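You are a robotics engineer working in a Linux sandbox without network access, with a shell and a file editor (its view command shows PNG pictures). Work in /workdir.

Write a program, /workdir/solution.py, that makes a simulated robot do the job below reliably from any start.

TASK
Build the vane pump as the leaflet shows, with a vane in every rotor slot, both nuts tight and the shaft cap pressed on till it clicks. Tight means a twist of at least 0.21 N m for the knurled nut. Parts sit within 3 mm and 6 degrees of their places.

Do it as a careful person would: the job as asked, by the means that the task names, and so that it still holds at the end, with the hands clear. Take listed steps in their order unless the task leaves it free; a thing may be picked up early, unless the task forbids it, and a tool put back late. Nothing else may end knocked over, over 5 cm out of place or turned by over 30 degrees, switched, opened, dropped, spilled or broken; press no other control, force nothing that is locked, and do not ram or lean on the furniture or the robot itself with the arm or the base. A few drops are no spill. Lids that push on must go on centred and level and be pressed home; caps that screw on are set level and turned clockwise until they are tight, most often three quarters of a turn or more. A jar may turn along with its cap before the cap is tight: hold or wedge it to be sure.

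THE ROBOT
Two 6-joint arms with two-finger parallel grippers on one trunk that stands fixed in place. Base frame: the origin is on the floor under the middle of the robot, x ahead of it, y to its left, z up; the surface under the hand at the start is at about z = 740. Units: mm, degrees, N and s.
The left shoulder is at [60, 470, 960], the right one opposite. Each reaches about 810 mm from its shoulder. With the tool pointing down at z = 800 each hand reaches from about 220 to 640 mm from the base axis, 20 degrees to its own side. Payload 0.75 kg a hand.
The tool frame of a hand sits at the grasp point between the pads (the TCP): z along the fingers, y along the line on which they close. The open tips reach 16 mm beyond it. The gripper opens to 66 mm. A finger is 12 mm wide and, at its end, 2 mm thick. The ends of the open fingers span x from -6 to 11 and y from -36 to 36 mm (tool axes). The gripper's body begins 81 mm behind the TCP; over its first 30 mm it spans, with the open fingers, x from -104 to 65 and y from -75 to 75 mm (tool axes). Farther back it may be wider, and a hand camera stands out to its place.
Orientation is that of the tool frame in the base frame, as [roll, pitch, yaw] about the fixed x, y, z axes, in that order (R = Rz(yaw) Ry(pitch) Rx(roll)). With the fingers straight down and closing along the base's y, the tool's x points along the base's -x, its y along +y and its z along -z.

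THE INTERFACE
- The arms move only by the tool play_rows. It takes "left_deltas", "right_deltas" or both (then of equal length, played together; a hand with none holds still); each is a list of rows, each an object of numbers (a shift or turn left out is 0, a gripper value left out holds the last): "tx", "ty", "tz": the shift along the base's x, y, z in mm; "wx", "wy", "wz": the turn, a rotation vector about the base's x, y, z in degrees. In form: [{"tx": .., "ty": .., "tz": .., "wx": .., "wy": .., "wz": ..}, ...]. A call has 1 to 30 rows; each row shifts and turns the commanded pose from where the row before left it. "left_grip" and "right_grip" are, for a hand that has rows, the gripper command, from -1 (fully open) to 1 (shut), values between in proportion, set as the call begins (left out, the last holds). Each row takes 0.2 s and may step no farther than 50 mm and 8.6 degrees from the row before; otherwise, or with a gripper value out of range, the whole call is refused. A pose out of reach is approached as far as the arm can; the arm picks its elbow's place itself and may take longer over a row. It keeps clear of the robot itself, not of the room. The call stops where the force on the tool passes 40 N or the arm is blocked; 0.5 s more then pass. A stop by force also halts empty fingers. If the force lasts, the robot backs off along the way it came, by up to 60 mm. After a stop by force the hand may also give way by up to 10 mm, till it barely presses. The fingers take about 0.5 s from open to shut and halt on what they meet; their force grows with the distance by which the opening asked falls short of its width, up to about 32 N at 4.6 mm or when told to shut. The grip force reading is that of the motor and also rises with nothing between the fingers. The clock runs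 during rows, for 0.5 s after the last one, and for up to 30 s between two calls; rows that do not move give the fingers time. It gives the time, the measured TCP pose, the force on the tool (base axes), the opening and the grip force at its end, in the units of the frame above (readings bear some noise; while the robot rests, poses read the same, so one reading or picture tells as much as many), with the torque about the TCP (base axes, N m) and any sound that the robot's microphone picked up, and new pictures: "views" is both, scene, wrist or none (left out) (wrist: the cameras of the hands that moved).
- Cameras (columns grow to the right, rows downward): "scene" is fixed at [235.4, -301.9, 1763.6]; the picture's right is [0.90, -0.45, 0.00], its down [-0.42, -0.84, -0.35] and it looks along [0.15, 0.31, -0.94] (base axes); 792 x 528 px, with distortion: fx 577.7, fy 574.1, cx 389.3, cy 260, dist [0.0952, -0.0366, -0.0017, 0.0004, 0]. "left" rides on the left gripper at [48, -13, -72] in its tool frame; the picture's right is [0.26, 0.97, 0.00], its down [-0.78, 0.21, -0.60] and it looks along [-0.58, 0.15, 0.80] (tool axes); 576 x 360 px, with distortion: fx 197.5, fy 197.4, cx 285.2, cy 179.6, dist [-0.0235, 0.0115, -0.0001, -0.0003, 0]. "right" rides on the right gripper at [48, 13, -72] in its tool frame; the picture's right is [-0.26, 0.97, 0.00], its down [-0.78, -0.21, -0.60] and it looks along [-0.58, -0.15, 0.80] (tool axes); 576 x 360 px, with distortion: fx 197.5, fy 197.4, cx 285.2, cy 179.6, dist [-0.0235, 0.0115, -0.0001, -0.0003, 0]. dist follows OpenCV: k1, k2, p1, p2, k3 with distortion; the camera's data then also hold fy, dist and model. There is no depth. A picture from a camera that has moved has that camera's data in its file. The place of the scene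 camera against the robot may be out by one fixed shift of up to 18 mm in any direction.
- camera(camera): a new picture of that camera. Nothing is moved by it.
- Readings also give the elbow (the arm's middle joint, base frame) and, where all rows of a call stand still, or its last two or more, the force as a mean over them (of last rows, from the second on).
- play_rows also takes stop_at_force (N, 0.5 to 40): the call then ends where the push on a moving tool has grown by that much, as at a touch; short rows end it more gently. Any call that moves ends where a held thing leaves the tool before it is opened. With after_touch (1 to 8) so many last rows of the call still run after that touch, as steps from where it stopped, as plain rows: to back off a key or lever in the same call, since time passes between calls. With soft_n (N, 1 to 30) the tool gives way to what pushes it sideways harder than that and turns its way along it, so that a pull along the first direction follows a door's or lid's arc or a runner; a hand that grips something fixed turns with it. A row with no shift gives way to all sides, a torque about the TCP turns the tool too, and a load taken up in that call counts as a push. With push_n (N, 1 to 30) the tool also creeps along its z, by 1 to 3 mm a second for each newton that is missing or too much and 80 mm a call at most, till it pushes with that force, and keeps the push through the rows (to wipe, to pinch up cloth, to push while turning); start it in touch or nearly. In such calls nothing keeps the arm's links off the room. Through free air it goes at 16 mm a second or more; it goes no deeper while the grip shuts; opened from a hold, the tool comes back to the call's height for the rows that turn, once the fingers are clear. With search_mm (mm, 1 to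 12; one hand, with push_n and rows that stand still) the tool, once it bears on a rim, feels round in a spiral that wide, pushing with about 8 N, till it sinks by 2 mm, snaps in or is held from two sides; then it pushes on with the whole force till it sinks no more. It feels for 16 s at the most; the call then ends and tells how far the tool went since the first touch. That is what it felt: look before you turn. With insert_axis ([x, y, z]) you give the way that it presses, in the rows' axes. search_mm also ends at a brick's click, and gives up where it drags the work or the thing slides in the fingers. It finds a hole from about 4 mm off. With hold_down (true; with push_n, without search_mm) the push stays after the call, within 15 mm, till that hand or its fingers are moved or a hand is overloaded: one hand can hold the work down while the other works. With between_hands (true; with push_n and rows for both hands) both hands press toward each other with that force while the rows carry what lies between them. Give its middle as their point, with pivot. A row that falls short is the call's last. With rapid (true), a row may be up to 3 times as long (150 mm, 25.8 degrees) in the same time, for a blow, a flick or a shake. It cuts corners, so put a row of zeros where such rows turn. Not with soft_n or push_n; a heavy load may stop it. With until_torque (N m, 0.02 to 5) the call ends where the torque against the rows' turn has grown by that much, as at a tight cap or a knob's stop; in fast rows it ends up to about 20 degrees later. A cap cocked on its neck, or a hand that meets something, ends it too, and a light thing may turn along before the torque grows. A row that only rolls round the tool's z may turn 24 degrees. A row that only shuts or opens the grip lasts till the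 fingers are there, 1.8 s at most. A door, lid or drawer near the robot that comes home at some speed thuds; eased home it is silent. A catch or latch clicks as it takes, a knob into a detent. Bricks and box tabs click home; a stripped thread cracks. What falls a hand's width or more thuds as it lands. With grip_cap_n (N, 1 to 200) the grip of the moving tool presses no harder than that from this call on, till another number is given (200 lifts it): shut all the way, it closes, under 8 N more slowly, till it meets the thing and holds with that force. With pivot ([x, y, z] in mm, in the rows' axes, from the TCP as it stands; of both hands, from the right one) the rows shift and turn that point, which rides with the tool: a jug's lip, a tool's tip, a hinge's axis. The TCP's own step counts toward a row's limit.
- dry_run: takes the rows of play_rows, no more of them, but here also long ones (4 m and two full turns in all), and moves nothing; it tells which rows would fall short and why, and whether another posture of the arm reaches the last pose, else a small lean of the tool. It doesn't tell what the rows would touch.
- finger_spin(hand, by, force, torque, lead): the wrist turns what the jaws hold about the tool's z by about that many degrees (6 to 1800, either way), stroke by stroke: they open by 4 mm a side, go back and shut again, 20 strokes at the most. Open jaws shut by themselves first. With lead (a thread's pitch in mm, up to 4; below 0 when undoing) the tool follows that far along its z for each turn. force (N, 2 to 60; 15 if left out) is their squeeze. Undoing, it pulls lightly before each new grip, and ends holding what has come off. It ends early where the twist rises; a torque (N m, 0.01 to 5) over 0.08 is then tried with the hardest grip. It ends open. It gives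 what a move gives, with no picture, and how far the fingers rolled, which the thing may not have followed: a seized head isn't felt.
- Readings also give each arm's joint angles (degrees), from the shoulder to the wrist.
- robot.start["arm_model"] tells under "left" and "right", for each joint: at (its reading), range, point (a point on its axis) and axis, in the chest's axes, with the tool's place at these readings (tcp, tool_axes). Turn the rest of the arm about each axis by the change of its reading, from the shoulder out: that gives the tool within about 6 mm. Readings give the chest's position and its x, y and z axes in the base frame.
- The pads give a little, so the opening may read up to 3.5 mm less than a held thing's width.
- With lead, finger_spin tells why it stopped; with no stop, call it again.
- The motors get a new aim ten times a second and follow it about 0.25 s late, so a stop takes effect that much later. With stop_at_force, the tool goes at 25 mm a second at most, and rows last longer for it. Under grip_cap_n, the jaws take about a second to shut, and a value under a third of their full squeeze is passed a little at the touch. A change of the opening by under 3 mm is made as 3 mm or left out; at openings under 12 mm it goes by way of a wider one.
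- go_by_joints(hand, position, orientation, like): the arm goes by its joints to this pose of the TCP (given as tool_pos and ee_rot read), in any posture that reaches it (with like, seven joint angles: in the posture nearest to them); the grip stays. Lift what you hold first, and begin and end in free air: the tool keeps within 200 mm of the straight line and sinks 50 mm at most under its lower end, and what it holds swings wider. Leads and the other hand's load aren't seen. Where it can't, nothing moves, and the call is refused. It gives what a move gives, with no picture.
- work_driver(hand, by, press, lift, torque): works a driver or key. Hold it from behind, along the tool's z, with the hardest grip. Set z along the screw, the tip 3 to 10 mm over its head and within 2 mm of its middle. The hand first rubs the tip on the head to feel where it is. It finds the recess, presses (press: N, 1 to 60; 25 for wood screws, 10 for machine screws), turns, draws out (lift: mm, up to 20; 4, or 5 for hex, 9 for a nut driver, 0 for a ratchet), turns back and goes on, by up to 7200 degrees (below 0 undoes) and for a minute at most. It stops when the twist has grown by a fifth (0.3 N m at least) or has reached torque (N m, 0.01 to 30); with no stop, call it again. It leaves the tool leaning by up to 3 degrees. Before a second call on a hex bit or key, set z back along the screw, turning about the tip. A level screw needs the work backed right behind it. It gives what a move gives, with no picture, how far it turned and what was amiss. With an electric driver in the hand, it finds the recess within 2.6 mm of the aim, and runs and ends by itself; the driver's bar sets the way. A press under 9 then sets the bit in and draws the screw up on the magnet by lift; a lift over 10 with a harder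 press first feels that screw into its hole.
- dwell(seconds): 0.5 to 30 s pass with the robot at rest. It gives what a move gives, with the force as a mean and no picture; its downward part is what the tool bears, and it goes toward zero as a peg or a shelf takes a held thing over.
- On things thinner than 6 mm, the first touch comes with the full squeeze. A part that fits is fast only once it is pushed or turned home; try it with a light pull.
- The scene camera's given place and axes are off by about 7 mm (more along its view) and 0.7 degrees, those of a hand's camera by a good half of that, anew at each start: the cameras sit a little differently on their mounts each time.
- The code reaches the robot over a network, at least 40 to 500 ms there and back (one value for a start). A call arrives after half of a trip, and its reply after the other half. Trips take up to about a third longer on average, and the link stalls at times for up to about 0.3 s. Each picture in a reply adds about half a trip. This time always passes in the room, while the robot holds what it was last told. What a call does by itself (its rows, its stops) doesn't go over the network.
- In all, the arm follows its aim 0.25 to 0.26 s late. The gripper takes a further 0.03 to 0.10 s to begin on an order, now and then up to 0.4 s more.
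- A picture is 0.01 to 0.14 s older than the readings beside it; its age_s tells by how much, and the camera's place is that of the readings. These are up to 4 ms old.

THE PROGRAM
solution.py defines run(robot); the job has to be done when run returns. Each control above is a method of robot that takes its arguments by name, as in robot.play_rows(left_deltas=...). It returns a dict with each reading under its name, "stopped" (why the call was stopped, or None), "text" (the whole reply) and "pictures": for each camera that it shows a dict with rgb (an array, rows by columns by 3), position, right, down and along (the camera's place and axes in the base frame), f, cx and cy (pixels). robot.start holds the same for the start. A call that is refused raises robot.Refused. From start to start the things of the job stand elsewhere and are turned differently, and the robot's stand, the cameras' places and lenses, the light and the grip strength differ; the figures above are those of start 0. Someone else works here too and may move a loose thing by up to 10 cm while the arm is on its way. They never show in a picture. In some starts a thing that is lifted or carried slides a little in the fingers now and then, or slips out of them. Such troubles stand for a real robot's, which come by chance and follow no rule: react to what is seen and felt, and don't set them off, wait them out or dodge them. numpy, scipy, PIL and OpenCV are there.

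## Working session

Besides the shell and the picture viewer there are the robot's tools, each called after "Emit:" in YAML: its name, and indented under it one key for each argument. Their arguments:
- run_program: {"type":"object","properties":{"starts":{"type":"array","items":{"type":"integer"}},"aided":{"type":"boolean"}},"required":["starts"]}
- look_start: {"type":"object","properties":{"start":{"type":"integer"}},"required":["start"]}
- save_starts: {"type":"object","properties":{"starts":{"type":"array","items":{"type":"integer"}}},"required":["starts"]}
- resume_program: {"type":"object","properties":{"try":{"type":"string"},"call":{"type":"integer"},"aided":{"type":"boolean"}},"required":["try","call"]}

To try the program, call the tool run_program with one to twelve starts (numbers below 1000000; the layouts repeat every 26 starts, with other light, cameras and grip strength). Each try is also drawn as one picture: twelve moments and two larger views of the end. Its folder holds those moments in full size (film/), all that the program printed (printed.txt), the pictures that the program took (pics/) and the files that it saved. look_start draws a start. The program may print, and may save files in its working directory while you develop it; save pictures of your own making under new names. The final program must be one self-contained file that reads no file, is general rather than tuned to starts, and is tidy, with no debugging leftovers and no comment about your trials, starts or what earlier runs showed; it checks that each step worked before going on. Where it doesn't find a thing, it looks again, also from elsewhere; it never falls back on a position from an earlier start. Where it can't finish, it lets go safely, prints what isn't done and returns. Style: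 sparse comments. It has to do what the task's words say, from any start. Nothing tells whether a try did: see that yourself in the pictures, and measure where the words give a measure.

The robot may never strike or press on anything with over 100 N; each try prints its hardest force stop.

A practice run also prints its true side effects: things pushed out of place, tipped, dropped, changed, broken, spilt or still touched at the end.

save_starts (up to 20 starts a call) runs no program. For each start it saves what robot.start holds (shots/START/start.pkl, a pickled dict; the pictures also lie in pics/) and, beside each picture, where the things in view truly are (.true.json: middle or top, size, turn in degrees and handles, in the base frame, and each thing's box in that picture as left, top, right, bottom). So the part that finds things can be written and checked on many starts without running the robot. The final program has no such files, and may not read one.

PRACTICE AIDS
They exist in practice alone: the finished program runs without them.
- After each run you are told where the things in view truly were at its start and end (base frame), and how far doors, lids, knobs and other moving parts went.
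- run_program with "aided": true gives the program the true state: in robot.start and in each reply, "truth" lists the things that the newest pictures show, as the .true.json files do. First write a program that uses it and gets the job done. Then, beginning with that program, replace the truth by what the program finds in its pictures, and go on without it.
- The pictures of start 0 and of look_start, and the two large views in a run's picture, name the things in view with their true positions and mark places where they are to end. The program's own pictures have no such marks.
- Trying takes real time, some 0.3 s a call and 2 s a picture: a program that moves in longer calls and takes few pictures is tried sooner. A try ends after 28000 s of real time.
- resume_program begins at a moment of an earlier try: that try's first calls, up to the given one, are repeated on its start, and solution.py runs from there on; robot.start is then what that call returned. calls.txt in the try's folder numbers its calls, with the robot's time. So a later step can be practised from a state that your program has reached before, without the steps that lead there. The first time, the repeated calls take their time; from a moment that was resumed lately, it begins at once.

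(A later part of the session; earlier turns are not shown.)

```bash
cd /workdir; cat src/j_hands.py
```

```text
# ---------------------------------------------------------------- picking and fitting

Plan = collections.namedtuple('Plan', 'cost arm hold grip seat', defaults=(np.inf, None, None, None, None))
EASY = 1.3
HOVER = 28.0


@dataclasses.dataclass(eq=False)
class Seat:
    """Where a thing belongs, on a parent or on the table.

    entries are the heights above it at which the thing meets something; it is let go at the height end.
    It comes down from the side that drift points to. ways are its choices of price, lean and end."""
    parent: Thing
    M: np.ndarray
    entries: tuple = (0,)
    end: float = 0.0
    drift: tuple = (0, 0, 0)
    lean: tuple = (0, 0, 0)
    ways: tuple = ()

    def pose(self, height=0.0):
        shift = UP * height + np.multiply(self.drift, max(height - self.entries[0] - 4, 0))
        return (self.parent.pose() if self.parent else np.eye(4)) @ moved(self.M, np.r_[shift, self.lean])

    def turned(self, M):
        return dataclasses.replace(self, M=self.M @ M)

    def choices(self):
        return [(price, dataclasses.replace(self, lean=lean, end=end)) for price, lean, end in self.ways] or [(0, self)]

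    def offset(self, thing):
        M = inv(self.parent.pose()) @ thing.pose() if self.parent else thing.pose()
        return local_delta(self.M, moved(M, -np.r_[0, 0, 0, self.lean]))


def approach_way(pose):
    """The direction nearest to straight up that keeps a thing midway between the fingers."""
    way = UP - pose[:3, 1] * pose[2, 1]
    return way / norm(way)


def pairing(pick, place, hold):
    """Cost of each grip at the pick, with the best like side for it at the place."""
    barred = np.where((TILTS < hold.tilts[0]) | (TILTS > hold.tilts[1]), np.inf, 0)
    return pick + place.min(-3, keepdims=True) + np.maximum(10 - TILTS, 0) / 60 + barred + hold.price


class Fitter(Cell):
    def pick_costs(self, arm, thing, pose, hold):
        """Costs by skew, like side, azimuth and tilt."""
        grips, room = grip_poses(thing.kind, hold), self.room(thing)
        return np.array([price + pose_costs(arm.name, pose @ skew @ grips, 45 * UP, room, hold.wide, hold.width)
                         for price, skew in skews(thing.kind, hold)])

    def place_costs(self, arm, kind, seat, hold, room):
        """Costs by the seat's choice, like side, azimuth and tilt."""
        return np.array([price + pose_costs(arm.name, way.pose(way.end) @ grip_poses(kind, hold),
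                                            (way.pose(way.entries[0] + HOVER) - way.pose(way.end))[:3, 3], room,
                                            hold.width - 1, hold.loose) for price, way in seat.choices()])

    def places(self, thing, seat):
        """The costs of putting a thing on a seat, by arm and hold."""
        room = self.room(thing)
        return {(arm, hold): self.place_costs(arm, thing.kind, seat, hold, room)
                for arm in self.arms.values() for hold in thing.kind.holds if not (hold.spare and seat.parent)}

    def plan(self, thing, seat, places=None, pose=None, former=Plan()):
        """How a thing is best taken from pose to its seat, which is turned to suit the grip."""
        kind, best = thing.kind, Plan()
        for (arm, hold), place in (places or self.places(thing, seat)).items():
            if place.min() + hold.price >= best.cost + 0.3:
                continue
            cost = pairing(self.pick_costs(arm, thing, thing.pose() if pose is None else pose, hold), place.min(0), hold)
            grips = grip_poses(kind, hold)
            askew = np.array([skew @ grips for _, skew in skews(kind, hold)])
            if former.arm is arm:
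                cost -= 0.3 * (np.abs(askew - former.grip).max((-2, -1)) < 1e-6)
            i = np.unravel_index(cost.argmin(), cost.shape)
            if cost[i] < best.cost:
                way, side = np.unravel_index(place[..., i[2], i[3]].argmin(), place.shape[:2])
                turned = seat.choices()[way][1].turned(grips[side, i[2], i[3]] @ inv(grips[i[1:]]))
                best = Plan(cost[i], arm, hold, askew[i], turned)
        return best

    def free_spots(self, thing):
        """Poses for a thing on free parts of the table, and how cramped each is."""
        points = np.array(grid(range(280, 601, 40), range(-400, 401, 40), [TABLE]), float)
        gaps = np.min([s.distance(points + UP * 8) for s in self.room(thing).solids], 0) - thing.kind.high[0]
        yaws = range(0, thing.kind.period or 1, 20)
        return (np.array([flat(*p, yaw) for p in points[gaps > 22] for yaw in yaws]),
                np.repeat(crowding(gaps[gaps > 22], 22, 110), len(yaws)))

    def layover(self, thing, seat, places):
        """The cost of changing the grip at a free spot of the table, and that spot."""
        kind = thing.kind
        spots, cramped = self.free_spots(thing)
        legs = np.full((2, len(spots)), np.inf)
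        for arm, hold in itertools.product(self.arms.values(), kind.holds):
            there = pose_costs(arm.name, spots[:, None, None, None] @ grip_poses(kind, hold), 45 * UP)
            pick = self.pick_costs(arm, thing, thing.pose(), hold).min(0)
            legs[0] = np.minimum(legs[0], pairing(pick, there, hold).min((1, 2, 3)))
            if (arm, hold) in places:
                legs[1] = np.minimum(legs[1], pairing(there, places[arm, hold].min(0), hold).min((1, 2, 3)))
        hoped, best = legs.sum(0), (np.inf, None)
        for i in np.argsort(hoped + 0.7 * cramped + norm(spots[:, :3, 3] - thing.middle(), axis=1) / 2000)[:90:3]:
            if hoped[i] < best[0] - 0.25:
                spot = Seat(None, spots[i])
                cost = self.plan(thing, spot).cost + self.plan(thing, seat, places, spots[i]).cost
                best = min(best, (cost, spot), key=lambda b: b[0])
        return best

    def over(self, thing, grip, height):
        pose = thing.pose() @ grip
        return shifted(pose, approach_way(pose) * height)

    def confirm(self, arm, thing):
        self.look([arm], thing)
        if thing.score < 0.38:
            raise Trouble(f'the {thing.kind.name} is not where it was')

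    def pick(self, thing, seat, places=None):
        """Picks a thing up for its seat: the arm, and the seat turned to suit the grip."""
        kind, plan, root, places = thing.kind, Plan(), thing.root(), places or self.places(thing, seat)
        for _ in range(4):
            former, plan = plan, self.plan(thing, seat, places, former=plan)
            _, arm, hold, grip, turned = plan
            if not arm:
                raise Trouble(f'no hand can take the {kind.name} to its place')
            clear = kind.height - hold.height + 6
            back = self.over(thing, grip, clear + 10) @ flat(8, 0, -35)
            if former.arm is arm and norm(delta(arm.pose(), back)) < 25:
                break
            self.travel(arm, back)
            if root is not self.base:
                root.doubt(lying_doubt(root.pose(), 3, *LEANS.get(root.kind, (0, 0)), 1.5 * bool(root.kind.period)) / 2)
            self.confirm(arm, thing)
        self.make_room(arm, [self.over(thing, grip, h) for h in (0, 40)])
        arm.line(self.over(thing, grip, clear), 10, wait=1, **arm.fingers(hold.wide))
        self.confirm(arm, thing)
        arm.trim(self.over(thing, grip, clear), across=1.5, height=4, tries=2)
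        arm.line(self.over(thing, grip, 1.5), 6)
        self.look([arm], thing)
        arm.trim(self.over(thing, grip, 0.5), across=1.3, height=1.5)
        arm.grip(0, 4)
        if not arm.spans(hold.width):
            arm.grip(hold.wide)
            raise Trouble(f'the fingers missed the {kind.name}')
        arm.take_up(thing, hold)
        self.look([arm])
        arm.line(raised(arm.pose(), 40), 8)
        self.see_load([arm])
        return arm, turned

    def see_load(self, eyes, *focus, jolt=1.0):
        """Looks, and checks that the first of the hands still has its load."""
        arm = eyes[0]
        if not arm.spans(arm.hold.width):
            raise Trouble(f'the {arm.load.kind.name} has slipped from the fingers')
        self.look(eyes, *focus, jolt=jolt)

    def fetch(self, thing, seat):
        """Gets a thing into a hand for its seat, by way of the table where one grip will not do."""
        places = self.places(thing, seat)
        if not thing.known or (self.plan(thing, seat, places).cost > EASY and thing.root() is thing
                               and not self.borne_out(thing)):
            self.locate(thing)
        cost = self.plan(thing, seat, places).cost
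        if cost > EASY and thing.kind not in (PIN, SHAFT):
            detour, spot = self.layover(thing, seat, places)
            log('direct %.1f detour %.1f' % (cost, detour))
            if detour + (1.0 if thing.kind is VANE else 0.6) < cost:
                self.set_down(*self.pick(thing, spot))
        return self.pick(thing, seat, places)

    def watch(self, worker, target, poses):
        """Brings the other hand's camera to where it sees target from another side than the worker's does."""
        arm = self.other(worker)
        views = np.r_[arm.pose()[None], viewpoints(arm.name, target, (135, 175, 230), (12, 25, 40, 55))]
        eyes = views[:, :3, 3] + views[:, :3, :3] @ CAMERA[arm.name][:3, 3]
        rays = (eyes - target) / norm(eyes - target, axis=1)[:, None]
        own = xf(poses[0], CAMERA[worker.name][:3, 3]) - target
        q = inverse(arm.name, views)
        cost = (strain(q) + 1.5 * (rays[:, :2] @ own[:2] / norm(own[:2])) ** 2 + norm(eyes - target, axis=1) / 150
                + 0.8 * (rays[:, 2] - 0.45) ** 2 + np.nan_to_num(np.abs(q - arm.hand.joints())).max(1) / 500)
        C = xf(inv(arm.hand.camera.pose()), target)
        cost[0] += -0.25 if abs(C[0]) < 0.7 * C[2] and -0.6 * C[2] < C[1] < 0.15 * C[2] else np.inf
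        busy = sum((arm_body(worker, pose) for pose in poses), self.room())
        screens = hand_body(worker.hand.opening, None, poses[0]).solids + self.room().solids
        r = min(worker.load.kind.high[0], 20) if worker.load else 10
        marks = target + np.array(grid((-r, r), (-r, r), (3, 15)))
        order = np.argsort(cost)[:min((cost < np.inf).sum(), 150)]
        if len(order):
            cost[order] += 2 * crowding(hand_body(arm.hand.opening).clearance(views[order], busy), 8, 25)
            cost[order] += [2 * hidden(screens, eyes[i], marks).mean() for i in order]
        for i in sorted(order, key=lambda i: cost[i])[:4]:
            if cost[i] < np.inf and (i == 0 or self.go(arm, views[i])):
                return [worker, arm]
        self.make_room(worker, poses)
        return [worker]

    def above(self, arm, seat, height):
        """Tool pose that has the load at a height above its seat."""
        return seat.pose(height) @ inv(arm.load.M)

    def aim_at(self, seat, height, eyes):
        arm = eyes[0]
        for _ in range(3):
            off = seat.offset(arm.load)
            if norm(off[:2]) < 0.7 and norm(off[3:]) < 0.43 * arm.load.kind.slant and abs(off[2] - height) < 2:
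                break
            arm.trim(self.above(arm, seat, height), arm.load.M[:3, 3], 0.7, 2, 2)
            self.see_load(eyes, self.base)

    def line_up(self, arm, seat, later=()):
        """Brings the load to above where it enters, and returns its hand and the one that watches."""
        entry = seat.entries[0]
        self.travel(arm, self.above(arm, seat, entry + HOVER))
        self.see_load([arm], self.base)
        poses = [self.above(arm, seat, h) for h in (entry + 3, seat.end, entry + 40)]
        eyes = self.watch(arm, seat.pose(entry)[:3, 3], poses + list(later))
        self.see_load(eyes, self.base)
        for height, step in ((11, 8), (4, 3)):
            arm.line(self.above(arm, seat, entry + height), step)
            self.see_load(eyes, self.base)
        self.aim_at(seat, entry + 3, eyes)
        return eyes

    def lower(self, seat, eyes):
        """Works the load down to where it is let go, backing off wherever it catches."""
        arm, stalls, tries = eyes[0], 0, 0
        thing = arm.load
        off = seat.offset(thing)
        while off[2] > seat.end + 1:
            height = off[2]
            ahead = max([e for e in seat.entries if e < height + 4], default=-np.inf)
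            step = 4.5 if height < ahead + 4 else min(max(height - ahead - 2, 4.5), 14)
            arm.sway(self.above(arm, seat, height), self.above(arm, seat, max(height - step, seat.end - 2)), thing.M[:3, 3],
                     0.8 + 0.5 * stalls, 0.6 * stalls * bool(thing.kind.period), step / 6.5)
            self.see_load(eyes, self.base, jolt=3)
            off = seat.offset(thing)
            log('   off', S(off))
            stalls = stalls + 1 if height - off[2] < 1.2 else 0
            perched = norm(off[:2]) > 1.2 and any(abs(off[2] - e) < 2 for e in seat.entries)
            if stalls and off[2] < seat.end + 2.8 and not perched and norm(off[3:5]) < thing.kind.slant:
                break
            if stalls > (0 if perched else 2) or norm(off[3:5]) > thing.kind.slant:
                stalls, tries = 0, tries + 1
                if tries > 8:
                    raise Trouble(f'the {thing.kind.name} does not go in')
                arm.line(self.above(arm, seat, off[2] + 5), 3, free=False)
                self.see_load(eyes, self.base, jolt=3)
                self.aim_at(seat, off[2] + 4, eyes)
                off = seat.offset(thing)

    def release(self, arm, opening):
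        arm.drop()
        arm.relax()
        arm.grip(opening)

    def let_go(self, seat, eyes):
        """Leaves the load on its seat, and checks that it is there."""
        arm = eyes[0]
        thing, hold = arm.load, arm.hold
        self.release(arm, hold.loose)
        thing.put(seat.parent, seat.M, (0.3, 0.3, 1.5, 0.7, 0.7, 1.5 * bool(thing.kind.period)))
        arm.line(raised(arm.pose(), thing.kind.height - hold.height + 25), 8)
        self.look(eyes, self.base, thing)
        off = seat.offset(thing)
        log('   seated', S(off), '%.2f' % thing.score)
        if thing.score < 0.35 or abs(off[2]) > 2.8 or norm(off[3:5]) > 2.5:
            raise Trouble(f'the {thing.kind.name} is not on its seat')
        thing.put(seat.parent, seat.M @ flat(yaw=off[5]), (0.2, 0.2, 0.2, 0.2, 0.2, 0.7 * bool(thing.kind.period)))

    def set_down(self, arm, spot):
        thing, hold = arm.load, arm.hold
        self.make_room(arm, [self.above(arm, spot, 0)])
        self.travel(arm, self.above(arm, spot, 35))
        self.see_load([arm])
        for height in (8, 3, -2, -4):
            arm.line(self.above(arm, spot, height), 4, free=height > 5)
            if height < 0 and spot.offset(thing)[2] > height + 3:
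                break
        pose = thing.pose()
        self.release(arm, hold.wide)
        thing.put(None, flat(*pose[:2, 3], TABLE, yaw_of(pose)), (3, 3, *FIRM, FIRM[1], 3 * bool(thing.kind.period)))
        arm.line(raised(arm.pose(), thing.kind.height + 25), 8)
        self.confirm(arm, thing)

    def fit(self, thing, seat):
        arm, seat = self.fetch(thing, seat)
        eyes = self.line_up(arm, seat)
        self.lower(seat, eyes)
        self.let_go(seat, eyes)

    def recover(self, thing):
        """Frees the hands after trouble with a thing, and finds out where it is."""
        for arm in self.arms.values():
            if arm.load and not arm.spans(arm.hold.width):
                thing.put(None, thing.pose(), np.zeros(6))
                thing.known = False
                arm.drop()
            elif arm.load:
                raise Lost(f'the {thing.kind.name} is still in the hand')
        self.locate(thing)
```

```bash
cd /workdir; cat src/i_cell.py src/g_arm.py src/e_kin.py
```

```text
# ---------------------------------------------------------------- the robot in its room

TABLE_AREA = (225, 790, -600, 640)
LEANS = {**dict.fromkeys(PLATES, (9, 9)), **dict.fromkeys((NUT, CAP, ROTOR), (2, 3))}
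FIRM = (0.3, 0.15)
LEVELS = (0, 10, 15, 18, 26)
IN_PLACE = (0.2, 0.2, 0.05, 0.3, 0.3, 0.5)


class Cell:
    def __init__(self, robot):
        self.robot, self.world = robot, World()
        self.arms = {name: Arm(self, name) for name in SIDES}
        self.clicked = False
        self.take(robot.start)
        self.base, self.tray, self.board, self.leaflet, self.ring, self.cover, self.cap, *self.nuts = (
            Thing(self.world, kind) for kind in (BASE, TRAY, BOARD, LEAFLET, RING, COVER, CAP, NUT, NUT))
        *self.pins, self.shaft, self.rotor = (Thing(self.world, kind) for kind, _ in TRAY_PLACES[:4])
        self.vanes = [Thing(self.world, VANE) for _ in range(6)]
        self.bronze, self.steel = (Thing(self.world, kind) for kind, _ in BOARD_PLACES)
        self.views = {}

    def take(self, reply):
        for arm in self.arms.values():
            arm.take(reply)
        heard = ' '.join(line for line in reply.get('text', '').split('\n') if line.startswith('heard'))
        self.clicked |= 'snap' in heard or 'click' in heard
        return reply

    def other(self, arm):
        return self.arms['left' if arm.name == 'right' else 'right']

    def room(self, *without):
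        held = [arm.load for arm in self.arms.values()]
        return things_body([t for t in self.world.known() if t not in without and t not in held])

    def snap(self, *arms):
        reply = self.take(self.robot.play_rows(views='wrist', **{arm.name + '_deltas': [{}] for arm in arms}))
        return {arm: reply['pictures'].get(arm.name) or self.robot.camera(camera=arm.name)['pictures'][arm.name]
                for arm in arms}

    def look(self, arms, *focus, jolt=1.0):
        """Takes pictures with the hands' cameras and fits the things in focus, the loads and what lies near."""
        for t in self.world.things:
            t.score = t.size = 0.0
        loads = [arm.load for arm in self.arms.values() if arm.load]
        for load in loads:
            load.doubt(pinch_doubt(load.M, 0.2 * jolt, 0.6 * jolt))
        for arm, picture in self.snap(*arms).items():
            self.views[arm] = View(picture)
        for arm in arms:
            self.fit_view(arm, [t.root() for t in focus], loads)

    def fit_view(self, arm, focus, loads):
        view, camera = self.views[arm], arm.hand.camera
        rays = {t: camera.pose()[:3, 3] - t.middle() for t in self.world.known()
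                if t.root() is t and t is not self.leaflet and t not in focus + loads}
        near = [t for t, ray in rays.items() if norm(ray) < min(180 + t.kind.radius, 2.2 * ray[2])]
        for lead in focus + loads + near:
            if lead in loads and self.world.observe(view, camera, [lead], 0.5) is False:
                self.world.observe(view, camera, [lead], 0.45, more=pinch_doubt(lead.M, 3, 7))
            elif lead not in loads:
                self.world.observe(view, camera, self.world.group(lead), 0.62 if lead in near else 0.42)

    def go(self, arm, goal):
        """Takes a hand to goal by a clear way, if there is one."""
        other = arm_body(self.other(arm))
        free = hand_body(max(arm.hand.opening, arm.asked), arm.load).clearance(goal[None], other)[0] > 2
        corners = find_way(arm, goal, self.room() + other) if free else None
        if corners is None:
            return False
        arm.follow(joint_path(corners))
        if norm(delta(arm.pose(), goal)[:3]) > 30:
            raise Trouble(f'the {arm.name} hand was held up on its way')
        return True

    def go_home(self, arm):
        return self.go(arm, home_pose(arm.name))

    def travel(self, arm, goal):
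        """Takes a hand to goal, sending the other one home if it is in the way."""
        if not self.go(arm, goal) and not (self.go_home(self.other(arm)) and self.go(arm, goal)):
            raise Trouble(f'the {arm.name} hand finds no clear way')

    def make_room(self, arm, poses):
        other = self.other(arm)
        if hand_body(OPEN, arm.load).clearance(np.array(poses), arm_body(other)).min() < 2:
            self.go_home(other)

    def calibrate(self, arm):
        done = 0
        for opening in (OPEN, 22, 44, 56, 32):
            arm.grip(opening, 4)
            done += self.world.calibrate(self.snap(arm)[arm], arm.hand)
            if done == 2:
                break
        arm.grip(OPEN)
        if not done:
            raise Trouble(f'the {arm.name} camera does not show its fingers')

    def ground(self, point):
        """The height of what lies uppermost at a point of the table."""
        column = np.r_[point[:2], 0] + np.outer(TABLE + np.arange(125), UP)
        inside = np.min([s.distance(column) for s in self.room().solids], 0) < 0.1
        return column[inside, 2].max(initial=TABLE)

    def seek(self, view, camera, thing, area=TABLE_AREA, least=0.5, levels=(0,)):
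        """Looks for a thing that stands at one of the levels above the table, and enters it."""
        kind, lean = thing.kind, LEANS.get(thing.kind, FIRM)
        thing.known = False
        twins = [t.middle() for t in self.world.known() if t.kind is kind]

        def likely(pose):
            middle = xf(pose, kind.middle)
            if any(norm((middle - twin)[:2]) < kind.high[0] + 6 for twin in twins):
                return False
            return len(levels) == 1 or abs(self.ground(middle) - xf(pose, kind.shape.skin)[:, 2].min()) < 4

        levels = [BODY_TOP - TABLE] if kind is BASE else [7] if kind in PLATES else levels
        found = self.world.find(view, camera, kind, [flat(z=TABLE + z) for z in levels], area, lean, likely)
        if not found or found[0] < least:
            return False
        if kind in (BASE, BOARD, TRAY) and yaw_of(found[1]) > 0:
            found = (found[0], found[1] @ flat(yaw=180), found[2] @ flat(yaw=180))
        self.world.enter(view, camera, thing, found, lean)
        contents = {TRAY: zip(self.pins + [self.shaft, self.rotor] + self.vanes, TRAY_PLACES),
                    BOARD: zip((self.bronze, self.steel), BOARD_PLACES)}
        for part, (_, M) in contents.get(kind, ()):
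            if not part.seen:
                part.put(thing, M, IN_PLACE)
        return True

    def inspect(self, arm, target, distance):
        """Brings a hand's camera to look down on target; False if it has no such view."""
        views = viewpoints(arm.name, target, (distance, distance + 40), (50, 65, 80), (14,))
        q = inverse(arm.name, views)
        cost = strain(q) + np.nan_to_num(np.abs(q - arm.hand.joints())).max(1) / 100 + 0.6 * views[:, 2, 2]
        order = np.argsort(cost)[:min((cost < np.inf).sum(), 30)]
        if len(order):
            cost[order] += 2 * crowding(hand_body(OPEN, arm.load).clearance(views[order], self.room()), 20, FAR)
        if not len(order) or cost[order].min() == np.inf:
            return False
        self.travel(arm, views[order[cost[order].argmin()]])
        return True

    def nearest(self, point):
        return self.arms['left' if point[1] > 0 else 'right']

    def look_at(self, point, distance, *focus):
        """Looks down on a point with the nearer hand that can, and returns that hand."""
        for arm in self.nearest(point), self.other(self.nearest(point)):
            if not arm.load and self.inspect(arm, point, distance):
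                self.look([arm], *focus)
                return arm
        return None

    def borne_out(self, thing):
        """Looks at a thing from near, and forgets it if it is not there."""
        thing.doubt(lying_doubt(thing.pose(), 3, 0, 0, 0))
        thing.known = bool(self.look_at(thing.middle(), 150, thing)) and thing.score > 0.48
        return thing.known

    def overview(self):
        """The scene camera's picture, with both arms out of its way."""
        for name, arm in self.arms.items():
            self.go(arm, aside_pose(name))
        return View(self.robot.camera(camera='scene')['pictures']['scene'])

    def seek_about(self, thing, point, distance):
        arm = self.look_at(point, distance)
        area = (max(point[0] - 150, TABLE_AREA[0]), point[0] + 150, point[1] - 150, point[1] + 150)
        return bool(arm) and self.seek(self.views[arm], arm.hand.camera, thing, area, 0.45, LEVELS) and self.borne_out(thing)

    def locate(self, thing):
        """Finds a thing anew: round about where it was, then from the scene camera, then all over the table."""
        holder, last = thing.parent, [xf(thing.pose(), thing.kind.middle)] if thing.seen else []
        if thing.known and holder in (self.tray, self.board):
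            self.look_at(last[0], 220, holder)
            if holder.score < 0.4:
                self.locate(holder)
                self.look_at(thing.middle(), 180, thing)
            if thing.score > 0.48:
                return
        thing.known = False
        if any(self.seek_about(thing, point * (1, 1, 0) + UP * (TABLE + 20), d) for point in last for d in (200, 270)):
            return
        if self.seek(self.overview(), self.world.scene, thing, least=0.4, levels=LEVELS) and self.borne_out(thing):
            return
        places = np.array(grid((350, 560), range(-450, 500, 225), [TABLE + 10]))
        for point in sorted(places, key=lambda p: norm(p - last[0]) if last else 0):
            if self.seek_about(thing, point, 210):
                return
        raise Lost(f'the {thing.kind.name} is nowhere to be seen')

    def survey(self):
        for name, arm in self.arms.items():
            arm.jump(aside_pose(name))
        view = View(self.robot.camera(camera='scene')['pictures']['scene'])
        self.world.scene.put(None, view.pose, (12, 12, 13, 0.6, 0.6, 0.6))
        self.seek(view, self.world.scene, self.leaflet, (560, 900, -350, 350), 0.4)
        for thing in (self.tray, self.base, self.board, self.cover, self.ring, self.cap, *self.nuts):
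            self.seek(view, self.world.scene, thing, least=0.55 if thing.kind in LEANS else 0.4)
        for arm in self.arms.values():
            arm.follow(joint_path([arm.hand.joints(), inverse(arm.name, home_pose(arm.name))]))
            self.calibrate(arm)
        for thing in (self.board, self.base, self.tray):
            if thing.known:
                self.look_at(thing.middle(), 230, thing)
            if not thing.known or thing.score < 0.4:
                self.locate(thing)


# ---------------------------------------------------------------- moving a soft arm

ROW_KEYS = ('tx', 'ty', 'tz', 'wx', 'wy', 'wz')
JOINT_PACE = np.array([3.6, 3.6, 4.5, 7.5, 6.5, 7.5])
GIVE = np.array([0.0, 0.22, 0.25, 2.0, 1.0, 0.0])


class Trouble(Exception):
    """A step did not work out."""


class Lost(Trouble):
    """A thing cannot be found."""


class Arm:
    """Aims each joint beyond its goal by its droop and its friction band, both learnt as it moves."""

    def __init__(self, cell, name):
        self.cell, self.name, self.hand = cell, name, cell.world.hands[name]
        self.command = self.aim = None
        self.load, self.hold, self.weight, self.asked, self.phase = None, None, 0.0, OPEN, 0.0
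        self.lag = np.array([[0, -1.1, -0.43, 0, 0, 0], [0.08, 0.92, 0.45, 0.2, 0.2, 0.2], [0, 3.6, 0, 0, 0, 0]]).T
        self.lag_cov = np.array([np.diag(d) ** 2 for d in [(0.03, 0.03, 0), (0.3, 0.12, 1), (0.2, 0.1, 0)] + [(0.06, 0.06, 0)] * 3])

    def pose(self):
        return self.hand.pose()

    def take(self, reply):
        R = Rotation.from_euler('xyz', reply[self.name + '_ee_rot'], degrees=True).as_matrix()
        self.reading = frame(reply[self.name + '_tool_pos'], R)
        q = inverse(self.name, self.reading)
        if np.isnan(q).any():
            q = np.array(reply[self.name + '_joint angles'], float)[[0, 1, 3, 4, 5, 6]]
        self.hand.read(q, reply[self.name + '_opening'])

    def jump(self, goal):
        """Goes to a pose by the robot's own planner, which also makes the commanded pose known."""
        q = inverse(self.name, goal)
        euler = Rotation.from_matrix(goal[:3, :3]).as_euler('xyz', degrees=True)
        reply = self.cell.take(self.cell.robot.go_by_joints(
            hand=self.name, position=goal[:3, 3].tolist(), orientation=euler.tolist(), like=np.insert(q, 2, 0).tolist()))
        self.command, self.aim = (self.reading, self.hand.q) if reply['stopped'] else (goal, q)

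    def stretch(self, q):
        return jacobian(self.name, q, xf(forward(self.name, q), (0, 0, -150)))[2, 1] / DEG / 1000 + 0.49

    def droop(self, q, push=0.0):
        """Aim minus angle at which the joints rest while the tool presses down with push."""
        levers = jacobian(self.name, q, xf(forward(self.name, q), PINCH))[2] / DEG / 1000
        return self.lag[:, 0] + self.lag[:, 2] * self.stretch(q) + GIVE * levers * (self.weight - push)

    def play(self, aims, **options):
        rows, at = [], self.command
        for aim in aims:
            goal = forward(self.name, aim)
            d = delta(at, goal)
            n = int(max(norm(d[:3]) / 49, norm(d[3:]) / 8.5)) + 1
            rows += [dict(zip(ROW_KEYS, (d / n).tolist()))] * n
            at = goal
        for i in range(0, len(rows), 30):
            reply = self.cell.take(self.cell.robot.play_rows(**{self.name + '_deltas': rows[i:i + 30]}, **options))
            if reply['stopped']:
                self.command, self.aim = self.reading, self.hand.q
                return reply
        self.command, self.aim = at, aims[-1]
        return reply

    def follow(self, path, free=True, push=0.0, wait=0, **options):
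        """Moves through true joint angles after wait rows; a move that meets nothing (free) teaches the lag."""
        start, band = self.hand.q, self.lag[:, 1]
        rest = start + self.droop(start, push)
        at, aim, way, run, aims = start, np.clip(self.aim, rest - band, rest + band), np.zeros(6), np.zeros(6), []
        for q in np.array(path) - self.hand.error():
            moves = np.abs(q - at) > 0.03
            run = np.where(moves, np.abs(q - at) + run * (np.sign(q - at) == way), run)
            way = np.where(moves, np.sign(q - at), way)
            if not aims and np.abs(rest + way * band - aim)[moves].max(initial=0) > 0.3:
                aims.append(np.where(moves, rest + 0.8 * way * band, aim))
            aim, at = np.where(moves, q + self.droop(q, push) + way * band, aim), np.where(moves, q, at)
            aims.append(aim)
        reply = self.play([np.clip(self.aim, rest - band, rest + band)] * wait + aims, **options)
        miss = at - self.hand.q
        self.lag_cov[1:3, 0, 0] += 0.0004 + (0.002 * norm((at - start)[:3])) ** 2
        if free and not reply['stopped'] and np.abs(miss).max() < 1.3:
            for j in np.flatnonzero((run > 0.8) | ((self.hand.q - start) * way > 0.25)):
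                H, P = np.array([1, way[j], self.stretch(at)]), self.lag_cov[j]
                gain = P @ H / (H @ P @ H + (0.12, 0.13, 0.22, 0.22, 0.22, 0.25)[j] ** 2)
                self.lag[j] += gain * miss[j]
                P -= np.outer(gain, H @ P)
            self.lag[:, 1] = self.lag[:, 1].clip(0, (0.5, 1.8, 0.9, 0.6, 0.6, 0.6))
        return reply

    def straight(self, goal, step=20.0, start=None):
        """Joint angles along the straight way to goal, or None where the arm can't follow it."""
        start = self.pose() if start is None else start
        d = delta(start, goal)
        n = int(max(norm(d[:3]) / step, norm(d[3:]) / 5)) + 1
        path = inverse(self.name, np.array([moved(start, d * k / n) for k in range(n + 1)]))
        with np.errstate(invalid='ignore'):
            fine = (path[1:] > LOWEST - (0, 0, 9, 3, 4, 3)).all() and (path[1:] < HIGHEST + 2).all()
        return path[1:] if fine and np.abs(np.diff(path, axis=0)).max() < 40 else None

    def line(self, goal, step=20.0, free=True, **options):
        path = self.straight(goal, step)
        if path is None:
            raise Trouble(f'the {self.name} hand cannot reach where it has to go')
        return self.follow(path, free, **options)

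    def trim(self, goal, point=PINCH, across=0.6, height=1.5, tries=3):
        """Brings a point of the tool to where goal has it, with the lighter joints as far as they will do."""
        for _ in range(tries):
            pose, q = self.pose(), self.hand.joints()
            d = np.r_[xf(goal, point) - xf(pose, point), delta(pose, goal)[3:]]
            if norm(d[:2]) < across and abs(d[2]) < height and norm(d[3:]) < 1.5:
                return True
            J = jacobian(self.name, q, xf(pose, point))
            weights = np.array([8, 8, 4 * across / height, 1, 1, 1])
            for first in (3, 2):
                dq = np.zeros(6)
                A = J[:, first:] * weights[:, None]
                dq[first:] = np.linalg.solve(A.T @ A + np.eye(6 - first) * 0.3, A.T @ (d * weights))
                left = d - J @ dq
                if norm(left[:2]) < 0.5 * across and abs(left[2]) < 0.8 * height and norm(left[3:]) < 1.3:
                    self.follow([q + dq])
                    break
            else:
                self.line(goal, 6)
        return False

    def sway(self, start, goal, point, radius, twist=0.0, pace=0.7, push=0.0):
        """Creeps from start to goal while the light joints take a point of the tool round in small circles."""
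        d = delta(start, goal)
        n = int(np.clip(norm(d[:3]) / pace, 5, 20))
        path = inverse(self.name, np.array([moved(start, d * min(k / n, 1)) for k in range(1, n + 2)]))
        if np.isnan(path).any():
            raise Trouble(f'the {self.name} hand cannot reach where it has to go')
        light, weights = [0, 3, 4, 5], np.array([1, 1, 0.1, 0.5, 0.5, 1.5])
        J = jacobian(self.name, path[0], xf(start, point))[:, light] * weights[:, None]
        self.phase += 2.4
        for k, a in enumerate(self.phase + 1.25 * np.arange(n)):
            want = np.array([radius * np.cos(a), radius * np.sin(a), 0, 0, 0, twist * np.sin(0.6 * a)]) * weights
            path[k, light] += np.linalg.solve(J.T @ J + 0.05 * np.eye(4), J.T @ want)
        return self.follow(path, False, push)

    def relax(self):
        """Sets each aim where its joint neither pushes nor pulls."""
        return self.play([self.hand.q + self.droop(self.hand.q)])

    def fingers(self, opening):
        """The option that sends the fingers to an opening as a move begins."""
        self.asked = opening
        return {self.name + '_grip': float(np.clip(1 - opening / 33, -1, 1))}

    def grip(self, opening, rows=3):
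        self.play([self.aim] * rows, **self.fingers(opening))
        return self.hand.opening

    def spans(self, width):
        return -3.8 < self.hand.opening - width < 2.5

    def take_up(self, thing, hold):
        """Notes that the shut fingers have squared the thing up and carry it."""
        M = inv(self.pose()) @ thing.pose()
        y = M[1, :3]
        if hold.curved:
            face = np.r_[y[:2] / norm(y[:2]), 0]
        else:
            face = np.eye(3)[np.argmax(np.abs(y))] * np.sign(y[np.argmax(np.abs(y))])
        M = frame(PINCH, turn(np.cross(M[:3, :3] @ face, (0, 1, 0)) / DEG)) @ frame(-PINCH) @ M
        M[1, 3] -= xf(M, (hold.x * np.sign(xf(inv(M), PINCH)[0]), 0, hold.height + 4))[1]
        thing.put(self.hand, M, pinch_doubt(M, 1.0, 2.5))
        self.load, self.hold, self.weight = thing, hold, thing.kind.weight
        self.lag_cov[1:3, 0, 0] += (0.1 * self.weight) ** 2

    def drop(self):
        self.lag_cov[1:3, 0, 0] += (0.1 * self.weight) ** 2
        self.load, self.weight = None, 0.0


def pinch_doubt(M, slide, pivot):
    """Covariance of a thing, at M in the tool, that may slide and pivot between the pads."""
    A = adjoint(inv(M) @ frame(PINCH))
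    return A @ np.diag([slide, 0.3 * slide, slide, 0.35 * pivot, pivot, 0.35 * pivot]) ** 2 @ A.T
# ---------------------------------------------------------------- the arms' kinematics

SIDES = {'left': 1, 'right': -1}
LOWEST = np.array([-120, -70, 25, -170, 12, -170.0])
HIGHEST = np.array([120, 67, 170, 170, 122, 170.0])
CRANK, BONE, WRIST = 59.55, 300.0, 199.8
FLANGE = ry(90)


def shoulder(hand):
    return np.array([60, 470.0 * SIDES[hand], 960])


def chain(hand, q):
    """The tool's pose, and each joint's axis and a point on it."""
    s = -SIDES[hand]
    R1 = rz(s * q[0]) @ ry(q[1])
    R3 = R1 @ ry(q[2] - 90)
    R4 = R3 @ rx(s * q[3])
    R6 = R4 @ ry(q[4]) @ rx(s * q[5])
    top = shoulder(hand)
    elbow = top + R1 @ (CRANK, 0, BONE)
    wrist = elbow + R3[:, 0] * BONE
    axes = np.array([s * UP, R1[:, 1], R1[:, 1], s * R3[:, 0], R4[:, 1], s * R6[:, 0]])
    return frame(wrist + R6[:, 0] * WRIST, R6 @ FLANGE), axes, np.array([top, top, elbow, wrist, wrist, wrist])


def forward(hand, q):
    return chain(hand, q)[0]


def jacobian(hand, q, point):
    """Shift of a point that rides with the tool, and the tool's turn, per degree of each joint."""
    _, axes, points = chain(hand, q)
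    return np.vstack([np.cross(axes, point - points).T * DEG, axes.T])


def inverse(hand, M):
    """Joint angles for one tool pose or a stack of them, with the wrist bent down; NaN out of reach."""
    s = -SIDES[hand]
    w = M[..., :3, 3] - M[..., :3, 2] * WRIST - shoulder(hand)
    d, upper, crank = norm(w, axis=-1), np.hypot(CRANK, BONE), np.arctan2(CRANK, BONE)
    with np.errstate(invalid='ignore'):
        q2 = np.pi + crank - np.arccos((upper ** 2 + BONE ** 2 - d * d) / (2 * BONE * upper))
        q1 = (np.arctan2(np.hypot(w[..., 0], w[..., 1]), w[..., 2]) - crank
              - np.arccos((upper ** 2 + d * d - BONE ** 2) / (2 * upper * d)))
    q0, pitch = np.arctan2(w[..., 1], w[..., 0]), q1 + q2 - np.pi / 2
    x = np.stack([np.cos(q0) * np.cos(pitch), np.sin(q0) * np.cos(pitch), -np.sin(pitch)], -1)
    y = np.stack([-np.sin(q0), np.cos(q0), 0 * q0], -1)
    W = np.stack([x, y, np.cross(x, y)], -2) @ M[..., :3, :3] @ FLANGE.T
    return np.stack([s * q0, q1, q2, s * np.arctan2(W[..., 1, 0], -W[..., 2, 0]), np.arccos(np.clip(W[..., 0, 0], -1, 1)),
                     s * np.arctan2(W[..., 0, 1], W[..., 0, 2])], -1) / DEG


def strain(q):
    """0 for an easy posture, rising toward the joints' ends, full stretch and a straight wrist; inf beyond."""
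    with np.errstate(invalid='ignore'):
        room = np.minimum(q - LOWEST, HIGHEST - q)
        cost = (np.maximum(1 - room / (10, 8, 25, 25, 18, 15), 0) ** 2).sum(-1)
        return np.where((room >= 0).all(-1), cost, np.inf)
```

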